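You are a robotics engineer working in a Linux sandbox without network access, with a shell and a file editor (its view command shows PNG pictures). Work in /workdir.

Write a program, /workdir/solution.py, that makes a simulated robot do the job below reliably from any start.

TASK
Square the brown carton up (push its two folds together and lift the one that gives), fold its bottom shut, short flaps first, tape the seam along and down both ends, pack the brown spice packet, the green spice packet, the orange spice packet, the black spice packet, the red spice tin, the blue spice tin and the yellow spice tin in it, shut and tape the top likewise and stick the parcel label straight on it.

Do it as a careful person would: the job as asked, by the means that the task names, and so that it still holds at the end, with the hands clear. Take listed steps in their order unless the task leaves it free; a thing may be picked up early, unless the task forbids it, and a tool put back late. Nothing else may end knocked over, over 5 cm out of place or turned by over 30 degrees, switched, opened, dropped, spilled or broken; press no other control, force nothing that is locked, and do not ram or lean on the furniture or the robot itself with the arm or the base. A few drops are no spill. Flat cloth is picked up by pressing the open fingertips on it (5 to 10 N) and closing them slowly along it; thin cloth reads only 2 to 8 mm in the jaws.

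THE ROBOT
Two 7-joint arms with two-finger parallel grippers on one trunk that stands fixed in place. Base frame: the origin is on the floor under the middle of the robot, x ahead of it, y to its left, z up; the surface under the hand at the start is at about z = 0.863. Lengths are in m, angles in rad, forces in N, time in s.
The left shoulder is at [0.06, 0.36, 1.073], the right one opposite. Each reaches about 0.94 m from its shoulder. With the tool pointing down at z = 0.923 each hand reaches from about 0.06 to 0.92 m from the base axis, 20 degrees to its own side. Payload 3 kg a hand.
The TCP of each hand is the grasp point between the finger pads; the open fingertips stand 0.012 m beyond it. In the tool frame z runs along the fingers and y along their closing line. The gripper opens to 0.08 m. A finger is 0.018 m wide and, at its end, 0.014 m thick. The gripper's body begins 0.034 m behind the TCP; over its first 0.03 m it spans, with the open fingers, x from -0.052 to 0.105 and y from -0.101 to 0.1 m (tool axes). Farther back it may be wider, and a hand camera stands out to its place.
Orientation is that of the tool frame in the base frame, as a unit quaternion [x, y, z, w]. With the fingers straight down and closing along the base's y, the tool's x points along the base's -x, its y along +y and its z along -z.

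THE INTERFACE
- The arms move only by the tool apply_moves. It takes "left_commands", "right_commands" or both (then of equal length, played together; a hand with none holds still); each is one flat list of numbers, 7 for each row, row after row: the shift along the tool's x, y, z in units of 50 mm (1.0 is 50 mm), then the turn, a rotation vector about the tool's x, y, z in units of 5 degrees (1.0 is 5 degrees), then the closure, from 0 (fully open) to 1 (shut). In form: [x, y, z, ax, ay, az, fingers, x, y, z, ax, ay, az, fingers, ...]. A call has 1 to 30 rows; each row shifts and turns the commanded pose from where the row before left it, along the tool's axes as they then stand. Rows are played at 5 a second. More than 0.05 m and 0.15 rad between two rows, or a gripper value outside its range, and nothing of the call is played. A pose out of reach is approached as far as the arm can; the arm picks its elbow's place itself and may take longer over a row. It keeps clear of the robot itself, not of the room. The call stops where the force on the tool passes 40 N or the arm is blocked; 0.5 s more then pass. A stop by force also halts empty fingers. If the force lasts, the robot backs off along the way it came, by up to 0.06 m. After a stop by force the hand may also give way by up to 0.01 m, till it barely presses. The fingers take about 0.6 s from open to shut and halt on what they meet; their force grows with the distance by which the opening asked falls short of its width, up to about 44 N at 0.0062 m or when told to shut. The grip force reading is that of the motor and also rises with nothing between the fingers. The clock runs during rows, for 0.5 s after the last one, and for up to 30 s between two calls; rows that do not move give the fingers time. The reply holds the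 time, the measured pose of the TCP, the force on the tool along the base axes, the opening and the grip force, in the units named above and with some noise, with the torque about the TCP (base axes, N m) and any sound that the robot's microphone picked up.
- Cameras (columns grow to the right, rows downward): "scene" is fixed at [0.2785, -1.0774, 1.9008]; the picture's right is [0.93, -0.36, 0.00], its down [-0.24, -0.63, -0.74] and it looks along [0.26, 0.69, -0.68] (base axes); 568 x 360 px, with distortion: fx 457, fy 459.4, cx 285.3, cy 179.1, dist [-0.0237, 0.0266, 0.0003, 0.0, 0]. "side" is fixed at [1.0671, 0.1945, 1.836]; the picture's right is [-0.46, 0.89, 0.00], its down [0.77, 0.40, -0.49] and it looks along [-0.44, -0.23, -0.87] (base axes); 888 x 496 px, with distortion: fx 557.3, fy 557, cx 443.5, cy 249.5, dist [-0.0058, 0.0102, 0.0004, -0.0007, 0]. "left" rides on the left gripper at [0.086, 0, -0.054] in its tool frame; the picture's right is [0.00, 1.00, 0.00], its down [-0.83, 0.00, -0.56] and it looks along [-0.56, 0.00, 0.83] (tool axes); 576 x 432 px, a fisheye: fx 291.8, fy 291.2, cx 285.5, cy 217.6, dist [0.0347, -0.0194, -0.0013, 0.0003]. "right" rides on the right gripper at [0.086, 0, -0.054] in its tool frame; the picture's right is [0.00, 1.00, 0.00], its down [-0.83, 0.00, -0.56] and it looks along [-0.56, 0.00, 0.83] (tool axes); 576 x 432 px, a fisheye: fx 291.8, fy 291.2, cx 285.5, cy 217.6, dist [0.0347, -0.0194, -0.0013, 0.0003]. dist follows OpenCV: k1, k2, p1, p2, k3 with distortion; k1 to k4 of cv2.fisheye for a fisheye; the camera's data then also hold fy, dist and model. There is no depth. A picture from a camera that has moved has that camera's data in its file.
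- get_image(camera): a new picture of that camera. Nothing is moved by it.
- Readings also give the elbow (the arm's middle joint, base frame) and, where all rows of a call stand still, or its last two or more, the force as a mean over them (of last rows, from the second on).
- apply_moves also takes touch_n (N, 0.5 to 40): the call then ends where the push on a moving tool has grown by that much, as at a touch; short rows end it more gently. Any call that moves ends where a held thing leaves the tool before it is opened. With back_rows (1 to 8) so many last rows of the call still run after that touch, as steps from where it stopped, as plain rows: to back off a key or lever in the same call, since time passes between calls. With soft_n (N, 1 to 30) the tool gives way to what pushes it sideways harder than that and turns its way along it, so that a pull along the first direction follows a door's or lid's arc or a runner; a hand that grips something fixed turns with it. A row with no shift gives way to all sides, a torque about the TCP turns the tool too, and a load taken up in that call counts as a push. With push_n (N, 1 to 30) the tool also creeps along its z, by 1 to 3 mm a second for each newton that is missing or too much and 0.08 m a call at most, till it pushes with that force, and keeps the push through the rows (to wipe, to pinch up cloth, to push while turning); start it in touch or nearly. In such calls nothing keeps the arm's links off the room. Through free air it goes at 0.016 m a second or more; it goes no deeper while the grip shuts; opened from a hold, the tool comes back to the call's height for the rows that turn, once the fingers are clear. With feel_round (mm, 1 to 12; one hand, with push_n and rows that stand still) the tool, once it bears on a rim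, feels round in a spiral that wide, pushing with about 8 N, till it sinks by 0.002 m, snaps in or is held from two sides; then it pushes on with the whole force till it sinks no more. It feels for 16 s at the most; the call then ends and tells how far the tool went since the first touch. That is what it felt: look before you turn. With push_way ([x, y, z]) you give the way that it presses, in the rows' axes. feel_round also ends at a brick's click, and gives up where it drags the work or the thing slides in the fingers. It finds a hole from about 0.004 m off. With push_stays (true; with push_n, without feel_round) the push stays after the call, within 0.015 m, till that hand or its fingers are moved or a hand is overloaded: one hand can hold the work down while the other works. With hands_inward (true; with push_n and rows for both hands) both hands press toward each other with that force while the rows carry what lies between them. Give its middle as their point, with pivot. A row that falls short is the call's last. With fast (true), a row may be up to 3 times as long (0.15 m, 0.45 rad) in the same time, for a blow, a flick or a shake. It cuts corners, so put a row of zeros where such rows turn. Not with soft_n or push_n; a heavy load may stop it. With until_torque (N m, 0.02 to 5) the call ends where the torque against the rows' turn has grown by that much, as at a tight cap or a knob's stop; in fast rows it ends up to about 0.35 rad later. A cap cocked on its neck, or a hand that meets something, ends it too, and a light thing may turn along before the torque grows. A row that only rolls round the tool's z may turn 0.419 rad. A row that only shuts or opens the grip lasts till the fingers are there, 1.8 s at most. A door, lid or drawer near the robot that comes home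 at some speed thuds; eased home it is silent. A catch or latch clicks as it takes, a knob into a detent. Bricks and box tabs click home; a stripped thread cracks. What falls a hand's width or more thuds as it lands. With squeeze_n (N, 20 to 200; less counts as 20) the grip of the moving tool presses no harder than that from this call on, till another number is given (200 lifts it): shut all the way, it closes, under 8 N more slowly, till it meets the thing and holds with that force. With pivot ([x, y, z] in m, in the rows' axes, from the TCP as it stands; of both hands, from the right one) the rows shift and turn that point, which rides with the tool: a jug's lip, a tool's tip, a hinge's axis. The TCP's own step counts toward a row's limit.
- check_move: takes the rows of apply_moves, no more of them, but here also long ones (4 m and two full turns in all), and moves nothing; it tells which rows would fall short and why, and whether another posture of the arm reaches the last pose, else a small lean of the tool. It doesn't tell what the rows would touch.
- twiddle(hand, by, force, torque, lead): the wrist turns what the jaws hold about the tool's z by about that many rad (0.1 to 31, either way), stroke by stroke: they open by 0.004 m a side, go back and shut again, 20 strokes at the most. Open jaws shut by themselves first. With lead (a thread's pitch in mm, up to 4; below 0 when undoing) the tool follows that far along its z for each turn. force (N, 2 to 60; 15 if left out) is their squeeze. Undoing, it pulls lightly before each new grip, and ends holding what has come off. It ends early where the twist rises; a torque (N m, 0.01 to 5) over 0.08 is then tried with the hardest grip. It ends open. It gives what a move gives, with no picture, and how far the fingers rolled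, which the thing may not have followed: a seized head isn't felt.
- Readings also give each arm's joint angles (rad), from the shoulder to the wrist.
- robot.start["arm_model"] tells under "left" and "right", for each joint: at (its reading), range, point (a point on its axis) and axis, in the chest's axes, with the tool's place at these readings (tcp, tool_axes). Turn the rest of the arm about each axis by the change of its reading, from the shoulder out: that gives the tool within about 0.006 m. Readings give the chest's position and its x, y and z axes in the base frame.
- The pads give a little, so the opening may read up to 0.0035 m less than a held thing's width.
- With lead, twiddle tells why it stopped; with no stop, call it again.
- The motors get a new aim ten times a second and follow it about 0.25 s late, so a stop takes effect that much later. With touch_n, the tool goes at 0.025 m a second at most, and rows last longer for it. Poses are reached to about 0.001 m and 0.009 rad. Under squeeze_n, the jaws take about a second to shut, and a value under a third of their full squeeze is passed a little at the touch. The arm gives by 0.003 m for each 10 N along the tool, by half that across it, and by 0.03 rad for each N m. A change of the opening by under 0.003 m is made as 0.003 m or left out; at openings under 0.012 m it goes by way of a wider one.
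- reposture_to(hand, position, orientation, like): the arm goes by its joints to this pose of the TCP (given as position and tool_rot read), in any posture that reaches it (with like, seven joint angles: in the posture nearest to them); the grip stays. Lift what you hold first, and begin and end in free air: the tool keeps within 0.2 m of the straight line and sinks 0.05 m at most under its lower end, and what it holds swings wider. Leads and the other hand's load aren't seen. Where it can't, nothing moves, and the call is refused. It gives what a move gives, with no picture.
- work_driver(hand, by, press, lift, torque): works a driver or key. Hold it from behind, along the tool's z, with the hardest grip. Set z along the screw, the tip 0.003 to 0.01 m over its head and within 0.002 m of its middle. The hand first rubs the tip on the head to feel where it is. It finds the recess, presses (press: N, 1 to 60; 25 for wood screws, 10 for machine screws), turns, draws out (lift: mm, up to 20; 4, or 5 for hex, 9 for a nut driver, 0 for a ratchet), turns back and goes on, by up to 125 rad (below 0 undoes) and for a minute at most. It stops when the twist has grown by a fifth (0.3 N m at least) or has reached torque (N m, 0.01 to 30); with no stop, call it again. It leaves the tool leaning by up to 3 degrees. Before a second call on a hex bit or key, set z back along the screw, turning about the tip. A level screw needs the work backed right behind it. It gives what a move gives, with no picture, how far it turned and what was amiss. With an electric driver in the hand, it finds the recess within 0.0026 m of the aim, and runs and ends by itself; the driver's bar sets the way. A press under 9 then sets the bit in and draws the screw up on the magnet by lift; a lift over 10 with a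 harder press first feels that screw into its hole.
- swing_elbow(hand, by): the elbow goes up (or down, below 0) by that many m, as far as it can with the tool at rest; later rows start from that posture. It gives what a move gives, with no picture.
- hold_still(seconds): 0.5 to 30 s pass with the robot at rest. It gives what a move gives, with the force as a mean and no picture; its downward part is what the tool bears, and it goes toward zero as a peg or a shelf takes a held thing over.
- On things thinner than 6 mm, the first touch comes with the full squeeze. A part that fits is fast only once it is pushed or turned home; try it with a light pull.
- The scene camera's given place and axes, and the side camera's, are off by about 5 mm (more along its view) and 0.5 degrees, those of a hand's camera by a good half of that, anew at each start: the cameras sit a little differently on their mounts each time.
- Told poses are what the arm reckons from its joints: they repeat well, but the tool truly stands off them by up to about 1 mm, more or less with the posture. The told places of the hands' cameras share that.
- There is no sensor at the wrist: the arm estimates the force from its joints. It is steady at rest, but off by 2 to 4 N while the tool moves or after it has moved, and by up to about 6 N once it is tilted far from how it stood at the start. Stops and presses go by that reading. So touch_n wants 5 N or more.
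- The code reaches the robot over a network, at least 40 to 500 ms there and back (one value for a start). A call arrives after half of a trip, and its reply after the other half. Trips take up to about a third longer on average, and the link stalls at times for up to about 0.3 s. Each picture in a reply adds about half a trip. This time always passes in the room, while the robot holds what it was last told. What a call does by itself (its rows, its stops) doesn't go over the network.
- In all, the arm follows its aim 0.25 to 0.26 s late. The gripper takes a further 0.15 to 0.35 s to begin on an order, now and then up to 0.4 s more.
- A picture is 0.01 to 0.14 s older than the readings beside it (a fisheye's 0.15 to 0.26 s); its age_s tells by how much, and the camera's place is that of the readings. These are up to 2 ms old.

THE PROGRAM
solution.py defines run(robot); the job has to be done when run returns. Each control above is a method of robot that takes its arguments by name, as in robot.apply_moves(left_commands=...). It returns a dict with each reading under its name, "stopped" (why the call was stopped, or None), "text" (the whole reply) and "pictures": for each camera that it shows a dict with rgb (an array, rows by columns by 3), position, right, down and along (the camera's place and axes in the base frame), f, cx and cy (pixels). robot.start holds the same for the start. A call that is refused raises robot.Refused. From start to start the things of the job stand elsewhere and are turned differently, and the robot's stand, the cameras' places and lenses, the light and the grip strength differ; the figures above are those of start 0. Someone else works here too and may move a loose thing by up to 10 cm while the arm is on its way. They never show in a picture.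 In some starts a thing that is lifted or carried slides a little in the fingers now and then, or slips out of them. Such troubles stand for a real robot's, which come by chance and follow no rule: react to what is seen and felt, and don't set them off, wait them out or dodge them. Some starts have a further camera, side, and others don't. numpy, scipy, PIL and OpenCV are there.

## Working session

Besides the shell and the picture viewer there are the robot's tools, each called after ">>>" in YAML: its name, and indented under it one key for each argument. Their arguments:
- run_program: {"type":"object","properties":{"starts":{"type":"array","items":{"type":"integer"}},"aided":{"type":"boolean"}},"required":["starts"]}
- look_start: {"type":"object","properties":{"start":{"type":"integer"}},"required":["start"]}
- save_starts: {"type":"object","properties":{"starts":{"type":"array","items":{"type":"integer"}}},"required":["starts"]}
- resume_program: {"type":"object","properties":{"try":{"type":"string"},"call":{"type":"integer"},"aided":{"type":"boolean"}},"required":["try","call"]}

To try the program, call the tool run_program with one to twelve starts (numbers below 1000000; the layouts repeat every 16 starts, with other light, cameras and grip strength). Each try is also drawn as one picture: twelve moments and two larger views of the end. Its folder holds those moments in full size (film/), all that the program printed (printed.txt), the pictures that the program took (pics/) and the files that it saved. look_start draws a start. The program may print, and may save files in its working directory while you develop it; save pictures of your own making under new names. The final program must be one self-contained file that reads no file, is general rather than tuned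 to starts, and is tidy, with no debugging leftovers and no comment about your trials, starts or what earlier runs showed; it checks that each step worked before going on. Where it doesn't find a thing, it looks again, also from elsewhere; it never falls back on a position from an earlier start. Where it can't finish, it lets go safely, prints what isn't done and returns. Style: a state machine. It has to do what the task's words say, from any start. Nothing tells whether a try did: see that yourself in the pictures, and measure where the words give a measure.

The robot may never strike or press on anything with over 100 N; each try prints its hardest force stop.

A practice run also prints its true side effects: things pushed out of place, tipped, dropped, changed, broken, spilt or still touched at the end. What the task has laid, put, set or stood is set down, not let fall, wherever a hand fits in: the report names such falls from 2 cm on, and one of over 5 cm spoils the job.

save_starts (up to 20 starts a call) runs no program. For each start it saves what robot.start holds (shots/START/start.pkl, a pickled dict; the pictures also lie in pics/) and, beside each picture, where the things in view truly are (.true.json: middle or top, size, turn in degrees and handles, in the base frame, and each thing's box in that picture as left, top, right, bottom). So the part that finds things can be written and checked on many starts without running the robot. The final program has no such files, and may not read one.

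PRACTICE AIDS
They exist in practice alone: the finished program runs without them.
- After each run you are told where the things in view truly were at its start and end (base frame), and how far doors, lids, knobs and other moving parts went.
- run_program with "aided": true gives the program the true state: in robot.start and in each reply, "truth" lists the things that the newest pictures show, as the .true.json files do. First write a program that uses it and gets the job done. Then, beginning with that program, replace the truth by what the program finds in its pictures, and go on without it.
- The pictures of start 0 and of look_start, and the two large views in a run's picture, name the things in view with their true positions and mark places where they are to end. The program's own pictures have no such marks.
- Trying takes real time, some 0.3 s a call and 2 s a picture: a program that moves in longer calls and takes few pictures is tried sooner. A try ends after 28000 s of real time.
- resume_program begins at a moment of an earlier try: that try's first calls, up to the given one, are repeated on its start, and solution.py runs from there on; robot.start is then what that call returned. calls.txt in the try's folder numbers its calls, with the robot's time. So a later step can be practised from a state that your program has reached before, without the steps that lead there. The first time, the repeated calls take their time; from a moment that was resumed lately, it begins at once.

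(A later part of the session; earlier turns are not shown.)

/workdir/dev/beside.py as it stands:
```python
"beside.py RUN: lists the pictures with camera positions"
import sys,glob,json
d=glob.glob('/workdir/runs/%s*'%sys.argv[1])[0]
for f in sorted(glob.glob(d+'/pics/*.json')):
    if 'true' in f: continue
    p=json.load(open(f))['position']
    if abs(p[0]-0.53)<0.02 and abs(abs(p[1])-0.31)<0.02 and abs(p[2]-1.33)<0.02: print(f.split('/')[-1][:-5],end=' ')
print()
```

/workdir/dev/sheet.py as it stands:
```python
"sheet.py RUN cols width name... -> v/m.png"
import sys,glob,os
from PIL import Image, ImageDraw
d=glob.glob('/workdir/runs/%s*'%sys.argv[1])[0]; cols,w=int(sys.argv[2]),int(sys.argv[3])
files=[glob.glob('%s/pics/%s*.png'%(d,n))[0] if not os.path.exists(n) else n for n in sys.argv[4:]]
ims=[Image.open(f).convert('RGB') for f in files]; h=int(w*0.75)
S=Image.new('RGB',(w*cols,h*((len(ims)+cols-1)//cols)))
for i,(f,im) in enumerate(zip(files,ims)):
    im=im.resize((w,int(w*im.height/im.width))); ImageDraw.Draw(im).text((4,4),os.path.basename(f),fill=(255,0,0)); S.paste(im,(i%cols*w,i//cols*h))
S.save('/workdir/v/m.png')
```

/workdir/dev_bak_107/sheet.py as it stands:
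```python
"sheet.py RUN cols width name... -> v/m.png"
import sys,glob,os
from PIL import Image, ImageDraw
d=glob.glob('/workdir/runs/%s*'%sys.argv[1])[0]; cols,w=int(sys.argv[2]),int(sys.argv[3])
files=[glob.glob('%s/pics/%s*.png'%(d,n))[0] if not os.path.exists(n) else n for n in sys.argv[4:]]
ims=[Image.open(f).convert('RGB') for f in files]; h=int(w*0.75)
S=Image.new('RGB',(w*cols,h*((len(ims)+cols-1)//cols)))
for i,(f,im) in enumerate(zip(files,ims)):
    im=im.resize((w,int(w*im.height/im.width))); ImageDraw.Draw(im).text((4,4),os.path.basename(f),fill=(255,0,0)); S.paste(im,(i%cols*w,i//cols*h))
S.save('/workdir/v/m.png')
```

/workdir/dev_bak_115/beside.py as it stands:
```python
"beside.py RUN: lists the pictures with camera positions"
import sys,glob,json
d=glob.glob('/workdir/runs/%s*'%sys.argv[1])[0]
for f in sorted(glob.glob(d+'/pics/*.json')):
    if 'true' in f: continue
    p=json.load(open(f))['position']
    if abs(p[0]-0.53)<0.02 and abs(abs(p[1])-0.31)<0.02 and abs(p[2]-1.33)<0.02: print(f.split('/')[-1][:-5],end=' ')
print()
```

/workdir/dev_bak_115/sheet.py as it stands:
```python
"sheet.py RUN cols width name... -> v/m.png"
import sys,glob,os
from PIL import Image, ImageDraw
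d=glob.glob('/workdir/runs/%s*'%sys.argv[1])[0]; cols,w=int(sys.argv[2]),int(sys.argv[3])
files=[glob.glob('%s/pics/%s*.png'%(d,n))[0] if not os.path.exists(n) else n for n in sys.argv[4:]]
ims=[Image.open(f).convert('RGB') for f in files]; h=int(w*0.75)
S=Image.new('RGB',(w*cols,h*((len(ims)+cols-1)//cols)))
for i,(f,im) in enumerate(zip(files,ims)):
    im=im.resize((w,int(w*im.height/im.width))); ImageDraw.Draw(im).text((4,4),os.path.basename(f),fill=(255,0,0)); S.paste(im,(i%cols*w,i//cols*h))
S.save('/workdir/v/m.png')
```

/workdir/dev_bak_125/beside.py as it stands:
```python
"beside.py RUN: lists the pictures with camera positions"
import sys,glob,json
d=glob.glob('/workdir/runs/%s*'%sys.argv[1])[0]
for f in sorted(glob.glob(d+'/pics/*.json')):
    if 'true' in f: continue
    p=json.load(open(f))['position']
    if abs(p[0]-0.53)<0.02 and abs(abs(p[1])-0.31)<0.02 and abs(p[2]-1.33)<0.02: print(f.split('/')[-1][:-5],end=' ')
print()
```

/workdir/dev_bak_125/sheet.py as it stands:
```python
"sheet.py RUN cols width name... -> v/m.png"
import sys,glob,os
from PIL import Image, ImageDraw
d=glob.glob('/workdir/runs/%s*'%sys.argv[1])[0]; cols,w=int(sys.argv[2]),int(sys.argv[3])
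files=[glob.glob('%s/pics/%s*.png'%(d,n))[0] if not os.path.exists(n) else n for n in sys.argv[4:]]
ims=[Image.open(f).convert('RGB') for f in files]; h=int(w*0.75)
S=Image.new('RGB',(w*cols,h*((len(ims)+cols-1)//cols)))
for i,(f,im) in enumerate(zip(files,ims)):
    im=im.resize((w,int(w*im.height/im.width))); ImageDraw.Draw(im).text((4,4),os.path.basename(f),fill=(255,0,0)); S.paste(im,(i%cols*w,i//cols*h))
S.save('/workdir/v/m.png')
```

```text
truly, at the start (base frame, m): brown carton middle [0.627, -0.018, 0.865], turned -91.0 degrees; spice packet middle [0.581, 0.194, 0.882], turned -63.0 degrees; brown carton inside top [0.582, -0.017, 0.951], turned -91.0 degrees; spice packet middle [0.528, 0.305, 0.882], turned 166.0 degrees; spice packet middle [0.74, 0.237, 0.882], turned -49.0 degrees; spice packet middle [0.834, 0.336, 0.882], turned 168.0 degrees; spice tin middle [0.498, 0.204, 0.882], turned 84.0 degrees; spice tin middle [0.397, 0.052, 0.882], turned -33.0 degrees; spice tin middle [0.434, 0.32, 0.882], turned -63.0 degrees; parcel label middle [0.683, -0.546, 0.938], turned -93.0 degrees; brown carton back bottom flap middle [0.53, -0.186, 0.875], turned to 0.0 degrees (shut 90.0, open 0.0); brown carton back wall middle [0.624, -0.187, 0.875], turned to 178.0 degrees (shut 90.0, open 0.0); brown carton front bottom flap middle [0.533, -0.016, 0.865], turned to 0.0 degrees (shut 90.0, open 0.0); brown carton left bottom flap middle [0.538, 0.019, 0.872], turned to 0.0 degrees (shut 90.0, open 0.0); brown carton left wall middle [0.628, 0.018, 0.872], turned to 2.0 degrees (shut 90.0, open 0.0); brown carton back top flap middle [0.718, -0.189, 0.875], turned to 0.0 degrees (shut 90.0, open 0.0)
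truly, at the end (base frame, m): brown carton middle [0.533, -0.071, 0.915], turned 174.0 degrees; spice packet middle [0.631, 0.047, 0.889], turned -79.0 degrees; brown carton inside top [0.542, 0.015, 0.871], turned 174.0 degrees; spice packet middle [0.449, 0.069, 0.889], turned -101.0 degrees; spice packet middle [0.495, 0.062, 0.889], turned 79.0 degrees; spice packet middle [0.56, 0.052, 0.887], turned -96.0 degrees; spice tin middle [0.628, -0.019, 0.89], turned 29.0 degrees; spice tin middle [0.449, -0.002, 0.89], turned -39.0 degrees; spice tin middle [0.539, -0.014, 0.886], turned -101.0 degrees; parcel label middle [0.535, -0.025, 0.968], turned -96.0 degrees; red tape gun middle [0.533, -0.39, 0.892], turned 13.0 degrees; label feeder middle [0.709, -0.547, 0.9], turned -93.0 degrees; brown carton back top flap middle [0.542, 0.059, 0.966], turned to 90.2 degrees (shut 90.0, open 0.0); brown carton right top flap middle [0.461, 0.024, 0.962], turned to 90.0 degrees (shut 90.0, open 0.0); brown carton back wall middle [0.546, 0.102, 0.915], turned to 91.5 degrees (shut 90.0, open 0.0); brown carton left top flap middle [0.618, 0.007, 0.962], turned to 90.0 degrees (shut 90.0, open 0.0)
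truly, parts that move: brown carton back bottom flap turns from 90 (shut) to 0 (open) degrees: 0 at the start, -0.5 to 90.3 on the way, 90 at the end; brown carton back wall turns from 90 (shut) to 0 (open) degrees: 178 at the start, 89.8 to 178 on the way, 91.5 at the end; brown carton front bottom flap turns from 90 (shut) to 0 (open) degrees: 0 at the start, 0 to 90.3 on the way, 90 at the end; brown carton left bottom flap turns from 90 (shut) to 0 (open) degrees: 0 at the start, -0.6 to 118.7 on the way, 89.7 at the end; brown carton left wall turns from 90 (shut) to 0 (open) degrees: 2 at the start, 2 to 133.3 on the way, 88.5 at the end; brown carton back top flap turns from 90 (shut) to 0 (open) degrees: 0 at the start, 0 to 90.3 on the way, 90.2 at the end; brown carton right top flap turns from 90 (shut) to 0 (open) degrees: -0 at the start, -0.3 to 120.2 on the way, 90 at the end; brown carton left top flap turns from 90 (shut) to 0 (open) degrees: 0 at the start, -1.5 to 116.5 on the way, 90 at the end
pack: the held thing has slipped out
pack: the held thing has slipped out
pack: not where it was: blue

start 117: the program ran to its end; ended at 1143 s after 496 calls; force stops 0; side effects: none; picture: runs/125_start117/film.png
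truly, at the start (base frame, m): brown carton middle [0.532, -0.01, 0.865], turned 174.0 degrees; spice packet middle [0.539, 0.234, 0.882], turned -160.0 degrees; brown carton inside top [0.536, 0.034, 0.951], turned 174.0 degrees; spice packet middle [0.582, 0.367, 0.882], turned -21.0 degrees; spice packet middle [0.8, 0.203, 0.882], turned -88.0 degrees; spice packet middle [0.773, 0.385, 0.882], turned 91.0 degrees; spice tin middle [0.456, 0.321, 0.882], turned -41.0 degrees; spice tin middle [0.442, 0.208, 0.882], turned -125.0 degrees; spice tin middle [0.651, 0.256, 0.882], turned 77.0 degrees; parcel label middle [0.687, -0.543, 0.938], turned -96.0 degrees; brown carton left top flap middle [0.558, -0.103, 0.872], turned to 0.0 degrees (shut 90.0, open 0.0); brown carton front top flap middle [0.522, -0.104, 0.865], turned to 0.0 degrees (shut 90.0, open 0.0); brown carton left wall middle [0.567, -0.014, 0.872], turned to 2.0 degrees (shut 90.0, open 0.0); brown carton back top flap middle [0.353, -0.086, 0.875], turned to 0.0 degrees (shut 90.0, open 0.0); brown carton left bottom flap middle [0.576, 0.076, 0.872], turned to 0.0 degrees (shut 90.0, open 0.0); brown carton front bottom flap middle [0.541, 0.083, 0.865], turned to 0.0 degrees (shut 90.0, open 0.0)
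truly, at the end (base frame, m): brown carton middle [0.533, -0.066, 0.915], turned 175.0 degrees; spice packet middle [0.63, 0.058, 0.889], turned -80.0 degrees; brown carton inside top [0.541, 0.02, 0.871], turned 175.0 degrees; spice packet middle [0.448, 0.074, 0.889], turned 78.0 degrees; spice packet middle [0.492, 0.068, 0.889], turned 78.0 degrees; spice packet middle [0.556, 0.061, 0.887], turned -95.0 degrees; spice tin middle [0.626, -0.013, 0.89], turned -151.0 degrees; spice tin middle [0.445, 0.0, 0.89], turned -151.0 degrees; spice tin middle [0.537, -0.005, 0.886], turned 33.0 degrees; parcel label middle [0.53, -0.022, 0.968], turned -95.0 degrees; red tape gun middle [0.576, -0.416, 0.892], turned 1.0 degrees; label feeder middle [0.713, -0.546, 0.9], turned -96.0 degrees; brown carton back top flap middle [0.538, 0.065, 0.966], turned to 90.2 degrees (shut 90.0, open 0.0); brown carton right top flap middle [0.459, 0.029, 0.962], turned to 90.0 degrees (shut 90.0, open 0.0); brown carton left top flap middle [0.616, 0.013, 0.962], turned to 90.0 degrees (shut 90.0, open 0.0); brown carton back wall middle [0.542, 0.108, 0.915], turned to 92.1 degrees (shut 90.0, open 0.0)
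truly, parts that move: brown carton left top flap turns from 90 (shut) to 0 (open) degrees: 0 at the start, -1.5 to 117.7 on the way, 90 at the end; brown carton front top flap turns from 90 (shut) to 0 (open) degrees: 0 at the start, 0 to 90.3 on the way, 90.2 at the end; brown carton left wall turns from 90 (shut) to 0 (open) degrees: 2 at the start, 2 to 131.2 on the way, 87.9 at the end; brown carton back top flap turns from 90 (shut) to 0 (open) degrees: 0 at the start, 0 to 90.3 on the way, 90.2 at the end; brown carton left bottom flap turns from 90 (shut) to 0 (open) degrees: 0 at the start, -0.7 to 126.7 on the way, 89.7 at the end; brown carton front bottom flap turns from 90 (shut) to 0 (open) degrees: 0 at the start, 0 to 90.3 on the way, 90 at the end; brown carton back bottom flap turns from 90 (shut) to 0 (open) degrees: 0 at the start, -0.6 to 90.3 on the way, 90 at the end; brown carton right bottom flap turns from 90 (shut) to 0 (open) degrees: -0 at the start, -2.3 to 120.4 on the way, 89.7 at the end
pack: not where it was: orange
pack: the held thing has slipped out

start 118: the program ran to its end; ended at 1238 s after 490 calls; force stops 0; side effects: none; picture: runs/125_start118/film.png
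truly, at the start (base frame, m): brown carton middle [0.635, -0.093, 0.865], turned -168.0 degrees; spice packet middle [0.708, 0.224, 0.882], turned -28.0 degrees; brown carton inside top [0.626, -0.049, 0.951], turned -168.0 degrees; spice packet middle [0.566, 0.283, 0.882], turned 103.0 degrees; spice packet middle [0.859, 0.293, 0.882], turned -109.0 degrees; spice packet middle [0.709, 0.305, 0.882], turned -5.0 degrees; spice tin middle [0.523, 0.145, 0.882], turned 130.0 degrees; spice tin middle [0.701, 0.403, 0.882], turned -22.0 degrees; spice tin middle [0.463, 0.252, 0.882], turned -148.0 degrees; parcel label middle [0.7, -0.567, 0.938], turned -86.0 degrees; brown carton left wall middle [0.67, -0.086, 0.872], turned to 2.0 degrees (shut 90.0, open 0.0); brown carton left top flap middle [0.688, -0.174, 0.872], turned to 0.0 degrees (shut 90.0, open 0.0); brown carton front top flap middle [0.655, -0.185, 0.865], turned to 0.0 degrees (shut 90.0, open 0.0); brown carton left bottom flap middle [0.651, 0.002, 0.872], turned to 0.0 degrees (shut 90.0, open 0.0); brown carton front bottom flap middle [0.616, -0.001, 0.865], turned to 0.0 degrees (shut 90.0, open 0.0); brown carton back wall middle [0.469, -0.128, 0.875], turned to 178.0 degrees (shut 90.0, open 0.0)
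truly, at the end (base frame, m): brown carton middle [0.529, -0.069, 0.915], turned 175.0 degrees; spice packet middle [0.631, 0.052, 0.889], turned -84.0 degrees; brown carton inside top [0.537, 0.018, 0.871], turned 175.0 degrees; spice packet middle [0.446, 0.068, 0.889], turned -101.0 degrees; spice packet middle [0.491, 0.061, 0.889], turned -101.0 degrees; spice packet middle [0.555, 0.052, 0.887], turned 85.0 degrees; spice tin middle [0.626, -0.018, 0.89], turned 118.0 degrees; spice tin middle [0.446, -0.002, 0.89], turned -82.0 degrees; spice tin middle [0.537, -0.013, 0.886], turned 179.0 degrees; parcel label middle [0.531, -0.022, 0.968], turned -94.0 degrees; red tape gun middle [0.587, -0.377, 0.892], turned 14.0 degrees; label feeder middle [0.726, -0.565, 0.9], turned -86.0 degrees; brown carton back top flap middle [0.54, 0.061, 0.966], turned to 90.2 degrees (shut 90.0, open 0.0); brown carton right top flap middle [0.458, 0.025, 0.962], turned to 90.0 degrees (shut 90.0, open 0.0); brown carton left top flap middle [0.615, 0.011, 0.962], turned to 90.0 degrees (shut 90.0, open 0.0); brown carton back wall middle [0.543, 0.104, 0.915], turned to 90.3 degrees (shut 90.0, open 0.0)
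truly, parts that move: brown carton left wall turns from 90 (shut) to 0 (open) degrees: 2 at the start, 2 to 132.2 on the way, 89.7 at the end; brown carton left top flap turns from 90 (shut) to 0 (open) degrees: 0 at the start, -1.5 to 121.2 on the way, 90 at the end; brown carton front top flap turns from 90 (shut) to 0 (open) degrees: 0 at the start, -0.5 to 90.3 on the way, 90.2 at the end; brown carton left bottom flap turns from 90 (shut) to 0 (open) degrees: 0 at the start, -0.5 to 116.8 on the way, 89.7 at the end; brown carton front bottom flap turns from 90 (shut) to 0 (open) degrees: 0 at the start, 0 to 90.3 on the way, 90 at the end; brown carton back wall turns from 90 (shut) to 0 (open) degrees: 178 at the start, 90.2 to 178 on the way, 90.3 at the end; brown carton back top flap turns from 90 (shut) to 0 (open) degrees: 0 at the start, 0 to 90.3 on the way, 90.2 at the end; brown carton right top flap turns from 90 (shut) to 0 (open) degrees: -0 at the start, -0.2 to 117 on the way, 90 at the end
pack: not where it was: yellow

start 119: the program ran to its end; ended at 1190 s after 479 calls; force stops 0; side effects: none; picture: runs/125_start119/film.png
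truly, at the start (base frame, m): brown carton middle [0.656, 0.046, 0.865], turned -88.0 degrees; spice packet middle [0.707, 0.297, 0.882], turned -91.0 degrees; brown carton inside top [0.611, 0.045, 0.951], turned -88.0 degrees; spice packet middle [0.894, 0.273, 0.882], turned 27.0 degrees; spice packet middle [0.767, 0.421, 0.882], turned 178.0 degrees; spice packet middle [0.664, 0.414, 0.882], turned -151.0 degrees; spice tin middle [0.626, 0.216, 0.882], turned 27.0 degrees; spice tin middle [0.478, 0.198, 0.882], turned 113.0 degrees; spice tin middle [0.567, 0.301, 0.882], turned 73.0 degrees; parcel label middle [0.785, -0.483, 0.938], turned -97.0 degrees; brown carton back wall middle [0.662, -0.123, 0.875], turned to 178.0 degrees (shut 90.0, open 0.0); brown carton back top flap middle [0.755, -0.12, 0.875], turned to 0.0 degrees (shut 90.0, open 0.0); brown carton right top flap middle [0.753, -0.155, 0.868], turned to -0.0 degrees (shut 90.0, open 0.0); red tape gun middle [0.646, -0.315, 0.892], turned 10.0 degrees; brown carton back bottom flap middle [0.568, -0.127, 0.875], turned to 0.0 degrees (shut 90.0, open 0.0); brown carton front top flap middle [0.749, 0.05, 0.865], turned to 0.0 degrees (shut 90.0, open 0.0)
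truly, at the end (base frame, m): brown carton middle [0.532, -0.068, 0.915], turned 175.0 degrees; spice packet middle [0.629, 0.056, 0.889], turned 104.0 degrees; brown carton inside top [0.539, 0.019, 0.871], turned 175.0 degrees; spice packet middle [0.45, 0.07, 0.889], turned -105.0 degrees; spice packet middle [0.494, 0.062, 0.889], turned -105.0 degrees; spice packet middle [0.556, 0.055, 0.887], turned -94.0 degrees; spice tin middle [0.628, -0.017, 0.89], turned -17.0 degrees; spice tin middle [0.449, -0.005, 0.89], turned 96.0 degrees; spice tin middle [0.54, -0.01, 0.886], turned 36.0 degrees; parcel label middle [0.534, -0.02, 0.968], turned -94.0 degrees; red tape gun middle [0.655, -0.314, 0.892], turned 10.0 degrees; label feeder middle [0.811, -0.486, 0.9], turned -97.0 degrees; brown carton back top flap middle [0.542, 0.063, 0.966], turned to 90.2 degrees (shut 90.0, open 0.0); brown carton right top flap middle [0.46, 0.025, 0.962], turned to 90.0 degrees (shut 90.0, open 0.0); brown carton left top flap middle [0.617, 0.013, 0.962], turned to 90.0 degrees (shut 90.0, open 0.0); brown carton back wall middle [0.545, 0.106, 0.915], turned to 90.2 degrees (shut 90.0, open 0.0)
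truly, parts that move: brown carton back wall turns from 90 (shut) to 0 (open) degrees: 178 at the start, 90.1 to 178 on the way, 90.2 at the end; brown carton back top flap turns from 90 (shut) to 0 (open) degrees: 0 at the start, 0 to 90.3 on the way, 90.2 at the end; brown carton right top flap turns from 90 (shut) to 0 (open) degrees: -0 at the start, -0.4 to 118.5 on the way, 90 at the end; brown carton back bottom flap turns from 90 (shut) to 0 (open) degrees: 0 at the start, -1.2 to 90.3 on the way, 90 at the end; brown carton front top flap turns from 90 (shut) to 0 (open) degrees: 0 at the start, 0 to 90.3 on the way, 90.2 at the end; brown carton left bottom flap turns from 90 (shut) to 0 (open) degrees: 0 at the start, -0.2 to 119.4 on the way, 89.7 at the end; brown carton front bottom flap turns from 90 (shut) to 0 (open) degrees: 0 at the start, 0 to 90.3 on the way, 90 at the end; brown carton left top flap turns from 90 (shut) to 0 (open) degrees: 0 at the start, -1.5 to 115.3 on the way, 90 at the end
clear: not where it was: blue

start 120: the program ran to its end; ended at 1137 s after 489 calls; force stops 0; side effects: none; picture: runs/125_start120/film.png
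truly, at the start (base frame, m): brown carton middle [0.622, -0.019, 0.865], turned -53.0 degrees; spice packet middle [0.685, 0.235, 0.882], turned 6.0 degrees; brown carton inside top [0.586, -0.046, 0.951], turned -53.0 degrees; spice packet middle [0.69, 0.411, 0.882], turned -150.0 degrees; spice packet middle [0.789, 0.151, 0.882], turned -61.0 degrees; spice packet middle [0.727, 0.323, 0.882], turned 95.0 degrees; spice tin middle [0.596, 0.255, 0.882], turned -120.0 degrees; spice tin middle [0.511, 0.193, 0.882], turned -50.0 degrees; spice tin middle [0.554, 0.352, 0.882], turned 173.0 degrees; parcel label middle [0.694, -0.57, 0.938], turned -87.0 degrees; brown carton back bottom flap middle [0.648, -0.211, 0.875], turned to 0.0 degrees (shut 90.0, open 0.0); brown carton front bottom flap middle [0.547, -0.075, 0.865], turned to 0.0 degrees (shut 90.0, open 0.0); brown carton back wall middle [0.724, -0.155, 0.875], turned to 178.0 degrees (shut 90.0, open 0.0); brown carton left bottom flap middle [0.529, -0.045, 0.872], turned to 0.0 degrees (shut 90.0, open 0.0); brown carton left wall middle [0.601, 0.009, 0.872], turned to 2.0 degrees (shut 90.0, open 0.0); brown carton right bottom flap middle [0.672, -0.237, 0.868], turned to -0.0 degrees (shut 90.0, open 0.0)
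truly, at the end (base frame, m): brown carton middle [0.53, -0.069, 0.915], turned 175.0 degrees; spice packet middle [0.63, 0.053, 0.889], turned -83.0 degrees; brown carton inside top [0.537, 0.018, 0.871], turned 175.0 degrees; spice packet middle [0.449, 0.072, 0.889], turned 73.0 degrees; spice packet middle [0.494, 0.064, 0.889], turned 74.0 degrees; spice packet middle [0.554, 0.055, 0.887], turned -95.0 degrees; spice tin middle [0.624, -0.023, 0.89], turned -174.0 degrees; spice tin middle [0.446, -0.004, 0.89], turned -106.0 degrees; spice tin middle [0.536, -0.011, 0.886], turned 129.0 degrees; parcel label middle [0.531, -0.023, 0.968], turned -95.0 degrees; red tape gun middle [0.658, -0.396, 0.892], turned 6.0 degrees; label feeder middle [0.72, -0.568, 0.9], turned -87.0 degrees; brown carton back top flap middle [0.539, 0.061, 0.966], turned to 90.2 degrees (shut 90.0, open 0.0); brown carton right top flap middle [0.458, 0.025, 0.962], turned to 90.0 degrees (shut 90.0, open 0.0); brown carton left top flap middle [0.614, 0.01, 0.962], turned to 90.0 degrees (shut 90.0, open 0.0); brown carton back wall middle [0.543, 0.104, 0.915], turned to 90.9 degrees (shut 90.0, open 0.0)
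truly, parts that move: brown carton back bottom flap turns from 90 (shut) to 0 (open) degrees: 0 at the start, -0.3 to 90.3 on the way, 90 at the end; brown carton front bottom flap turns from 90 (shut) to 0 (open) degrees: 0 at the start, 0 to 90.3 on the way, 90 at the end; brown carton back wall turns from 90 (shut) to 0 (open) degrees: 178 at the start, 90.6 to 178 on the way, 90.9 at the end; brown carton left bottom flap turns from 90 (shut) to 0 (open) degrees: 0 at the start, -1.2 to 118.5 on the way, 89.8 at the end; brown carton left wall turns from 90 (shut) to 0 (open) degrees: 2 at the start, 2 to 131 on the way, 89.1 at the end; brown carton right bottom flap turns from 90 (shut) to 0 (open) degrees: -0 at the start, -2 to 117.8 on the way, 89.7 at the end; brown carton left top flap turns from 90 (shut) to 0 (open) degrees: 0 at the start, -1.5 to 117.3 on the way, 90 at the end; brown carton front top flap turns from 90 (shut) to 0 (open) degrees: 0 at the start, 0 to 90.3 on the way, 90.2 at the end
pack: not where it was: blue

start 121: the program ran to its end; ended at 1361 s after 519 calls; force stops 0; side effects: none; picture: runs/125_start121/film.png
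truly, at the start (base frame, m): spice packet middle [0.733, 0.089, 0.882], turned 162.0 degrees; brown carton inside top [0.516, 0.061, 0.951], turned -170.0 degrees; spice packet middle [0.501, 0.277, 0.882], turned 72.0 degrees; spice packet middle [0.704, 0.201, 0.882], turned 146.0 degrees; spice packet middle [0.704, 0.364, 0.882], turned 146.0 degrees; spice tin middle [0.374, 0.256, 0.882], turned 169.0 degrees; spice tin middle [0.604, 0.312, 0.882], turned -57.0 degrees; spice tin middle [0.426, 0.387, 0.882], turned -28.0 degrees; parcel label middle [0.679, -0.554, 0.938], turned -94.0 degrees; brown carton left top flap middle [0.573, -0.066, 0.872], turned to 0.0 degrees (shut 90.0, open 0.0); brown carton left wall middle [0.558, 0.023, 0.872], turned to 2.0 degrees (shut 90.0, open 0.0); brown carton front top flap middle [0.539, -0.075, 0.865], turned to 0.0 degrees (shut 90.0, open 0.0); brown carton front bottom flap middle [0.507, 0.109, 0.865], turned to 0.0 degrees (shut 90.0, open 0.0); brown carton left bottom flap middle [0.543, 0.112, 0.872], turned to 0.0 degrees (shut 90.0, open 0.0); brown carton back bottom flap middle [0.34, 0.08, 0.875], turned to 0.0 degrees (shut 90.0, open 0.0); red tape gun middle [0.531, -0.282, 0.892], turned 17.0 degrees
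truly, at the end (base frame, m): brown carton middle [0.531, -0.067, 0.915], turned 177.0 degrees; spice packet middle [0.625, 0.059, 0.889], turned -73.0 degrees; brown carton inside top [0.536, 0.019, 0.871], turned 177.0 degrees; spice packet middle [0.446, 0.069, 0.889], turned -102.0 degrees; spice packet middle [0.491, 0.063, 0.889], turned 78.0 degrees; spice packet middle [0.553, 0.056, 0.887], turned -95.0 degrees; spice tin middle [0.625, -0.015, 0.89], turned 142.0 degrees; spice tin middle [0.446, -0.009, 0.89], turned -105.0 degrees; spice tin middle [0.537, -0.011, 0.886], turned -87.0 degrees; parcel label middle [0.524, -0.021, 0.968], turned -94.0 degrees; label feeder middle [0.705, -0.556, 0.9], turned -94.0 degrees; red tape gun middle [0.535, -0.283, 0.892], turned 16.0 degrees; brown carton back top flap middle [0.538, 0.063, 0.966], turned to 90.2 degrees (shut 90.0, open 0.0); brown carton right top flap middle [0.457, 0.024, 0.962], turned to 90.0 degrees (shut 90.0, open 0.0); brown carton left top flap middle [0.614, 0.015, 0.962], turned to 90.0 degrees (shut 90.0, open 0.0); brown carton back wall middle [0.54, 0.106, 0.915], turned to 90.4 degrees (shut 90.0, open 0.0)
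truly, parts that move: brown carton left top flap turns from 90 (shut) to 0 (open) degrees: 0 at the start, -1.5 to 121.7 on the way, 90 at the end; brown carton left wall turns from 90 (shut) to 0 (open) degrees: 2 at the start, 2 to 131.8 on the way, 89.6 at the end; brown carton front top flap turns from 90 (shut) to 0 (open) degrees: 0 at the start, -0.4 to 90.3 on the way, 90.2 at the end; brown carton front bottom flap turns from 90 (shut) to 0 (open) degrees: 0 at the start, 0 to 90.3 on the way, 90 at the end; brown carton left bottom flap turns from 90 (shut) to 0 (open) degrees: 0 at the start, -1.3 to 119.3 on the way, 89.7 at the end; brown carton back bottom flap turns from 90 (shut) to 0 (open) degrees: 0 at the start, -0.6 to 90.3 on the way, 90 at the end; brown carton back top flap turns from 90 (shut) to 0 (open) degrees: 0 at the start, 0 to 90.3 on the way, 90.2 at the end; utensil drawer slides from 0 (shut) to 224 (open) mm: 0 at the start, 0 to 0 on the way, 0 at the end
clear: the held thing has slipped out
clear: the held thing has slipped out

start 122: the program ran to its end; ended at 1083 s after 455 calls; force stops 0; side effects: none; picture: runs/125_start122/film.png
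truly, at the start (base frame, m): brown carton middle [0.589, -0.013, 0.865], turned -83.0 degrees; spice packet middle [0.392, 0.288, 0.882], turned 67.0 degrees; brown carton inside top [0.544, -0.019, 0.951], turned -83.0 degrees; spice packet middle [0.592, 0.161, 0.882], turned -166.0 degrees; spice packet middle [0.726, 0.349, 0.882], turned 74.0 degrees; spice packet middle [0.814, 0.129, 0.882], turned 39.0 degrees; spice tin middle [0.616, 0.285, 0.882], turned -92.0 degrees; spice tin middle [0.676, 0.196, 0.882], turned 101.0 degrees; spice tin middle [0.524, 0.281, 0.882], turned -117.0 degrees; parcel label middle [0.758, -0.556, 0.938], turned -87.0 degrees; brown carton front bottom flap middle [0.496, -0.025, 0.865], turned to 0.0 degrees (shut 90.0, open 0.0); brown carton left bottom flap middle [0.495, 0.01, 0.872], turned to 0.0 degrees (shut 90.0, open 0.0); brown carton back bottom flap middle [0.518, -0.194, 0.875], turned to 0.0 degrees (shut 90.0, open 0.0); brown carton left wall middle [0.584, 0.022, 0.872], turned to 2.0 degrees (shut 90.0, open 0.0); brown carton back wall middle [0.611, -0.181, 0.875], turned to 178.0 degrees (shut 90.0, open 0.0); brown carton left top flap middle [0.673, 0.034, 0.872], turned to 0.0 degrees (shut 90.0, open 0.0)
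truly, at the end (base frame, m): brown carton middle [0.535, -0.067, 0.915], turned 176.0 degrees; spice packet middle [0.629, 0.059, 0.889], turned -74.0 degrees; brown carton inside top [0.541, 0.02, 0.871], turned 176.0 degrees; spice packet middle [0.449, 0.073, 0.889], turned -101.0 degrees; spice packet middle [0.494, 0.067, 0.889], turned -101.0 degrees; spice packet middle [0.557, 0.057, 0.887], turned 86.0 degrees; spice tin middle [0.63, -0.015, 0.89], turned -128.0 degrees; spice tin middle [0.446, -0.003, 0.89], turned 64.0 degrees; spice tin middle [0.54, -0.01, 0.886], turned -162.0 degrees; parcel label middle [0.537, -0.02, 0.968], turned -94.0 degrees; red tape gun middle [0.58, -0.383, 0.892], turned 5.0 degrees; brown carton back top flap middle [0.541, 0.064, 0.966], turned to 90.2 degrees (shut 90.0, open 0.0); label feeder middle [0.784, -0.554, 0.9], turned -87.0 degrees; brown carton right top flap middle [0.461, 0.026, 0.962], turned to 90.0 degrees (shut 90.0, open 0.0); brown carton left top flap middle [0.618, 0.014, 0.962], turned to 90.0 degrees (shut 90.0, open 0.0); brown carton back wall middle [0.544, 0.107, 0.915], turned to 91.0 degrees (shut 90.0, open 0.0)
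truly, parts that move: brown carton front bottom flap turns from 90 (shut) to 0 (open) degrees: 0 at the start, 0 to 90.3 on the way, 90 at the end; brown carton left bottom flap turns from 90 (shut) to 0 (open) degrees: 0 at the start, -0.7 to 121.4 on the way, 89.7 at the end; brown carton back bottom flap turns from 90 (shut) to 0 (open) degrees: 0 at the start, -0.6 to 90.3 on the way, 90 at the end; brown carton left wall turns from 90 (shut) to 0 (open) degrees: 2 at the start, 2 to 131.9 on the way, 89 at the end; brown carton back wall turns from 90 (shut) to 0 (open) degrees: 178 at the start, 90.3 to 178 on the way, 91 at the end; brown carton left top flap turns from 90 (shut) to 0 (open) degrees: 0 at the start, -1.5 to 116.6 on the way, 90 at the end; brown carton front top flap turns from 90 (shut) to 0 (open) degrees: 0 at the start, 0 to 90.3 on the way, 90.2 at the end; brown carton back top flap turns from 90 (shut) to 0 (open) degrees: 0 at the start, 0 to 90.3 on the way, 90.2 at the end

start 123: the program ran to its end; ended at 1339 s after 524 calls; force stops 0; side effects: none; picture: runs/125_start123/film.png
truly, at the start (base frame, m): brown carton middle [0.596, 0.032, 0.865], turned -109.0 degrees; spice packet middle [0.882, 0.293, 0.882], turned -171.0 degrees; brown carton inside top [0.554, 0.046, 0.951], turned -109.0 degrees; spice packet middle [0.487, 0.441, 0.882], turned -3.0 degrees; spice packet middle [0.762, 0.311, 0.882], turned -59.0 degrees; spice packet middle [0.601, 0.336, 0.882], turned 151.0 degrees; spice tin middle [0.557, 0.252, 0.882], turned -176.0 degrees; spice tin middle [0.495, 0.345, 0.882], turned 33.0 degrees; spice tin middle [0.672, 0.216, 0.882], turned -134.0 degrees; parcel label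 middle [0.68, -0.49, 0.938], turned -106.0 degrees; brown carton back top flap middle [0.63, -0.159, 0.875], turned to 0.0 degrees (shut 90.0, open 0.0); brown carton back wall middle [0.541, -0.129, 0.875], turned to 178.0 degrees (shut 90.0, open 0.0); brown carton front top flap middle [0.685, 0.001, 0.865], turned to 0.0 degrees (shut 90.0, open 0.0); brown carton left top flap middle [0.692, 0.036, 0.872], turned to 0.0 degrees (shut 90.0, open 0.0); brown carton back bottom flap middle [0.452, -0.099, 0.875], turned to 0.0 degrees (shut 90.0, open 0.0); brown carton left wall middle [0.607, 0.065, 0.872], turned to 2.0 degrees (shut 90.0, open 0.0)
truly, at the end (base frame, m): brown carton middle [0.529, -0.065, 0.915], turned 175.0 degrees; spice packet middle [0.628, 0.058, 0.889], turned -79.0 degrees; brown carton inside top [0.536, 0.021, 0.871], turned 175.0 degrees; spice packet middle [0.445, 0.07, 0.889], turned 79.0 degrees; spice packet middle [0.49, 0.065, 0.889], turned 79.0 degrees; spice packet middle [0.554, 0.057, 0.887], turned -94.0 degrees; spice tin middle [0.624, -0.015, 0.89], turned 141.0 degrees; spice tin middle [0.444, -0.001, 0.89], turned -15.0 degrees; spice tin middle [0.535, -0.008, 0.886], turned 166.0 degrees; parcel label middle [0.53, -0.018, 0.968], turned -95.0 degrees; red tape gun middle [0.588, -0.357, 0.892], turned 4.0 degrees; label feeder middle [0.705, -0.497, 0.9], turned -106.0 degrees; brown carton back top flap middle [0.539, 0.065, 0.966], turned to 90.2 degrees (shut 90.0, open 0.0); brown carton right top flap middle [0.457, 0.028, 0.962], turned to 90.0 degrees (shut 90.0, open 0.0); brown carton left top flap middle [0.614, 0.015, 0.962], turned to 90.0 degrees (shut 90.0, open 0.0); brown carton back wall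 middle [0.542, 0.108, 0.915], turned to 90.2 degrees (shut 90.0, open 0.0)
truly, parts that move: brown carton back top flap turns from 90 (shut) to 0 (open) degrees: 0 at the start, 0 to 90.3 on the way, 90.2 at the end; brown carton back wall turns from 90 (shut) to 0 (open) degrees: 178 at the start, 90.2 to 178 on the way, 90.2 at the end; brown carton front top flap turns from 90 (shut) to 0 (open) degrees: 0 at the start, 0 to 90.3 on the way, 90.2 at the end; brown carton left top flap turns from 90 (shut) to 0 (open) degrees: 0 at the start, -1.5 to 119.3 on the way, 90 at the end; brown carton back bottom flap turns from 90 (shut) to 0 (open) degrees: 0 at the start, -1.1 to 90.3 on the way, 90 at the end; brown carton left wall turns from 90 (shut) to 0 (open) degrees: 2 at the start, 2 to 131.9 on the way, 89.8 at the end; brown carton left bottom flap turns from 90 (shut) to 0 (open) degrees: 0 at the start, -0.4 to 117.9 on the way, 89.7 at the end; brown carton right bottom flap turns from 90 (shut) to 0 (open) degrees: -0 at the start, -0.7 to 120.5 on the way, 89.7 at the end
clear: not where it was: brown
pack: the held thing has slipped out
pack: the held thing has slipped out

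start 124: the program ran to its end; ended at 1032 s after 443 calls; force stops 0; side effects: none; picture: runs/125_start124/film.png
truly, at the start (base frame, m): brown carton middle [0.602, 0.064, 0.865], turned -101.0 degrees; spice packet middle [0.744, 0.444, 0.882], turned 120.0 degrees; brown carton inside top [0.558, 0.072, 0.951], turned -101.0 degrees; spice packet middle [0.47, 0.273, 0.882], turned -100.0 degrees; spice packet middle [0.468, 0.425, 0.882], turned 10.0 degrees; spice packet middle [0.712, 0.275, 0.882], turned -146.0 degrees; spice tin middle [0.392, 0.135, 0.882], turned -170.0 degrees; spice tin middle [0.362, 0.234, 0.882], turned -122.0 degrees; spice tin middle [0.604, 0.298, 0.882], turned -111.0 degrees; parcel label middle [0.671, -0.505, 0.938], turned -93.0 degrees; brown carton back wall middle [0.571, -0.103, 0.875], turned to 178.0 degrees (shut 90.0, open 0.0); brown carton back top flap middle [0.663, -0.12, 0.875], turned to 0.0 degrees (shut 90.0, open 0.0); brown carton back bottom flap middle [0.479, -0.086, 0.875], turned to 0.0 degrees (shut 90.0, open 0.0); brown carton front top flap middle [0.694, 0.047, 0.865], turned to 0.0 degrees (shut 90.0, open 0.0); brown carton left wall middle [0.609, 0.099, 0.872], turned to 2.0 degrees (shut 90.0, open 0.0); brown carton left top flap middle [0.697, 0.082, 0.872], turned to 0.0 degrees (shut 90.0, open 0.0)
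truly, at the end (base frame, m): brown carton middle [0.531, -0.068, 0.915], turned 176.0 degrees; spice packet middle [0.629, 0.056, 0.889], turned -80.0 degrees; brown carton inside top [0.537, 0.018, 0.871], turned 176.0 degrees; spice packet middle [0.445, 0.071, 0.889], turned -100.0 degrees; spice packet middle [0.49, 0.066, 0.889], turned 80.0 degrees; spice tin middle [0.623, -0.017, 0.89], turned 165.0 degrees; spice tin middle [0.444, -0.003, 0.89], turned -150.0 degrees; spice tin middle [0.533, -0.009, 0.886], turned -155.0 degrees; parcel label middle [0.533, -0.021, 0.968], turned -94.0 degrees; label feeder middle [0.697, -0.506, 0.9], turned -93.0 degrees; red tape gun middle [0.567, -0.332, 0.892], turned -4.0 degrees; brown carton back top flap middle [0.539, 0.062, 0.966], turned to 90.2 degrees (shut 90.0, open 0.0); brown carton right top flap middle [0.458, 0.025, 0.962], turned to 90.0 degrees (shut 90.0, open 0.0); brown carton left top flap middle [0.615, 0.012, 0.962], turned to 90.0 degrees (shut 90.0, open 0.0); brown carton back wall middle [0.542, 0.105, 0.915], turned to 90.7 degrees (shut 90.0, open 0.0); brown carton front top flap middle [0.534, -0.025, 0.966], turned to 90.2 degrees (shut 90.0, open 0.0)
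truly, parts that move: brown carton back wall turns from 90 (shut) to 0 (open) degrees: 178 at the start, 90.7 to 178 on the way, 90.7 at the end; brown carton back top flap turns from 90 (shut) to 0 (open) degrees: 0 at the start, 0 to 90.3 on the way, 90.2 at the end; brown carton back bottom flap turns from 90 (shut) to 0 (open) degrees: 0 at the start, -0.1 to 90.3 on the way, 90 at the end; brown carton front top flap turns from 90 (shut) to 0 (open) degrees: 0 at the start, 0 to 90.3 on the way, 90.2 at the end; brown carton left wall turns from 90 (shut) to 0 (open) degrees: 2 at the start, 2 to 131.5 on the way, 89.3 at the end; brown carton left top flap turns from 90 (shut) to 0 (open) degrees: 0 at the start, -0.7 to 117.5 on the way, 90 at the end; brown carton left bottom flap turns from 90 (shut) to 0 (open) degrees: 0 at the start, -1.2 to 117.7 on the way, 89.7 at the end; brown carton front bottom flap turns from 90 (shut) to 0 (open) degrees: 0 at the start, 0 to 90.3 on the way, 90 at the end
```

```bash
cd /workdir; cmp solution.py final_v5.py; ls runs/125_start114/pics | grep png | sort -n | sed 's/.png//' | tr '\n' ' ' | tail -c 1300; python3 dev/beside.py 125_start115 | tail -7;  python3 dev/beside.py 125_start124 | tail -7
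```

```text
21_right 425_left 428_left 431_right 442_left 443_right 451_left 452_right 470_left 471_right 473_right 475_right 481_right 484_right 490_right 507_right 514_left 515_right 517_right 519_right 529_right 531_right 533_left 534_right 536_right 545_right 552_left 553_right 559_left 560_right 562_right 565_right 567_right 574_left 575_right 577_right 579_right 581_right 583_right 585_right 593_right 601_left 602_right 608_left 609_right 611_right 614_right 616_right 618_right 620_right 628_right 636_left 637_right 643_left 644_right 646_right 648_right 650_right 652_right 654_right 662_right 670_left 671_right 678_left 679_right 681_right 683_right 685_right 687_right 689_right 697_right 705_left 706_right 712_left 713_right 715_right 717_right 719_right 721_right 723_right 731_right 738_left 739_right 747_left 748_right 750_right 752_right 754_right 756_right 758_right 766_right 773_left 774_right 780_left 781_right 783_right 786_right 788_right 790_right 792_right 800_right 807_left 808_right 815_left 816_right 818_right 820_right 822_right 824_right 826_right 835_right 842_left 843_right 849_left 850_right 852_right 854_right 856_right 858_right 860_right 868_right 876_left 877_right 884_left 885_right 887_right 889_right 891_right 893_right 895_right 903_right 910_left 911_right 056_left 057_right 069_left 070_right 072_left 073_right 081_left 082_right 084_left 085_right 102_left 103_right 105_left 106_right 119_left 120_right 130_left 131_right 151_left 153_right 212_left 213_right 222_left 223_right 238_right 260_right 271_right 292_right 302_right 317_right 327_right 346_right 367_right 378_right 398_right 407_right 417_left 418_right 427_left 428_right 446_left 447_right 509_left 510_right 523_left 524_right 
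027_left 028_right 031_left 032_right 041_left 042_right 044_left 045_right 063_left 064_right 067_left 068_right 083_left 084_right 094_left 095_right 115_left 116_right 178_left 179_right 189_left 190_right 203_right 226_right 235_right 256_right 267_right 282_right 291_right 311_right 332_right 342_right 362_right 372_right 382_left 383_right 392_left 393_right 411_left 412_right 474_left 475_right 488_left 489_right 
```

View /workdir/runs/125_start114/film.png

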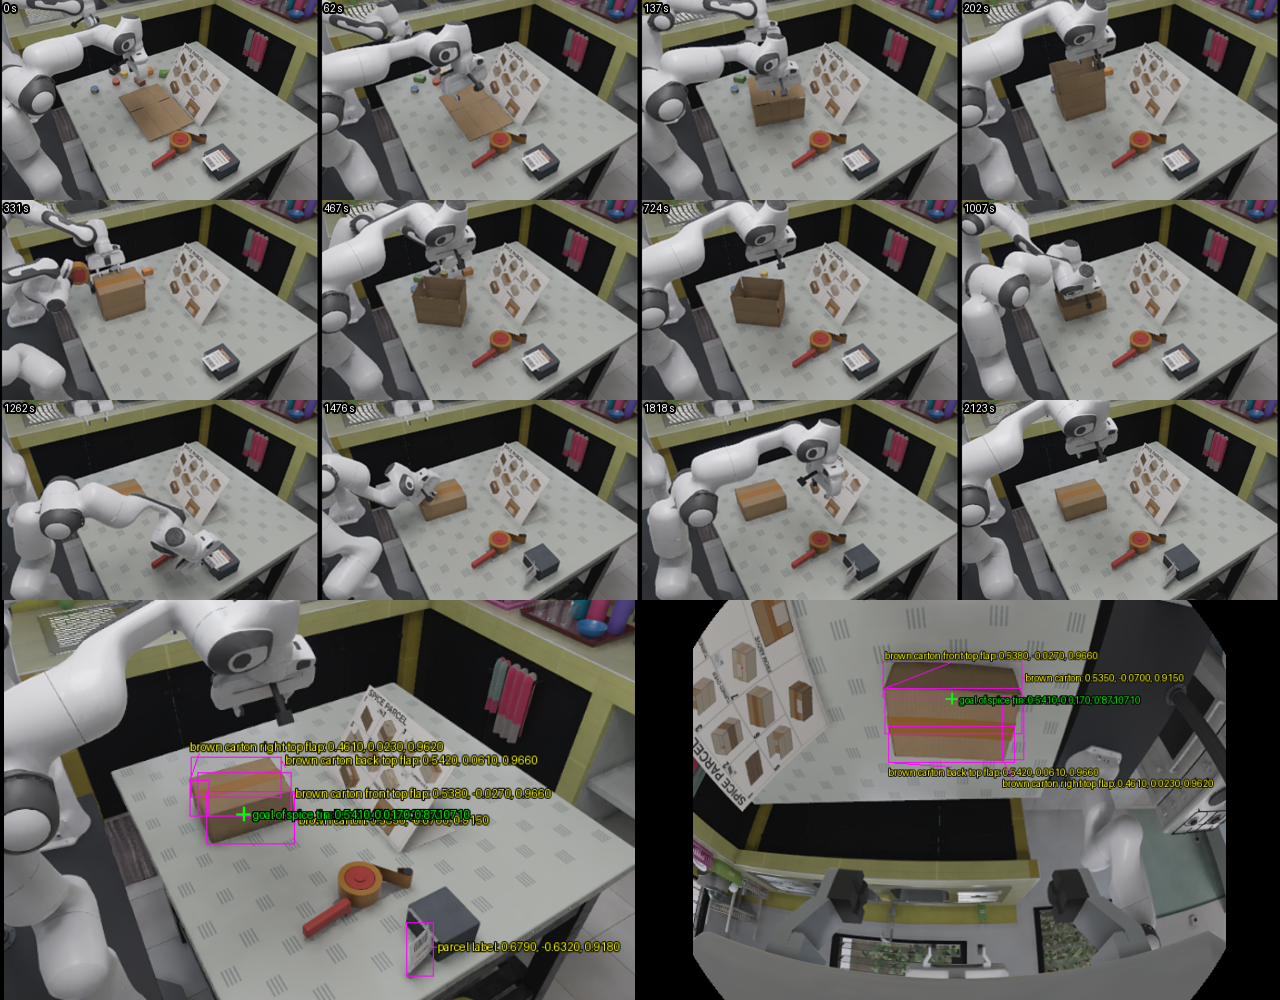

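```bash
cd /workdir && python3 dev/sheet.py 125_start114 3 520 536_right 545_right 552_left 553_right 565_right 567_right 585_right 593_right 583_right; grep -n "" runs/125_start114/calls.txt | sed -n '500,530p' | cut -c1-80; ls runs/125_start114 runs/125_start114/film
```

```text
500:500 1300.0 s get_image
501:501 1300.5 s get_image
502:502 1303.1 s apply_moves
503:503 1305.3 s apply_moves
504:504 1306.4 s apply_moves
505:505 1307.4 s apply_moves
506:506 1309.1 s apply_moves
507:507 1309.4 s get_image
508:508 1310.0 s get_image
509:509 1314.1 s apply_moves
510:510 1314.5 s get_image
511:511 1317.1 s reposture_to
512:512 1319.7 s apply_moves
513:513 1320.1 s get_image
514:514 1323.8 s apply_moves
515:515 1324.2 s get_image
516:516 1326.7 s apply_moves
517:517 1329.0 s apply_moves
518:518 1330.0 s apply_moves
519:519 1331.1 s apply_moves
520:520 1334.9 s apply_moves
521:521 1335.3 s get_image
522:522 1335.8 s get_image
523:523 1340.1 s apply_moves
524:524 1340.5 s get_image
525:525 1343.3 s apply_moves
526:526 1343.7 s get_image
527:527 1347.9 s apply_moves
528:528 1348.3 s get_image
529:529 1351.9 s apply_moves
530:530 1352.4 s get_image
runs/125_start114:
calls.txt
film
film.png
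pics
printed.txt
solution.py

runs/125_start114/film:
00_0s.png
01_62s.png
02_137s.png
03_202s.png
04_331s.png
05_467s.png
06_724s.png
07_1007s.png
08_1262s.png
09_1476s.png
10_1818s.png
11_2123s.png
```

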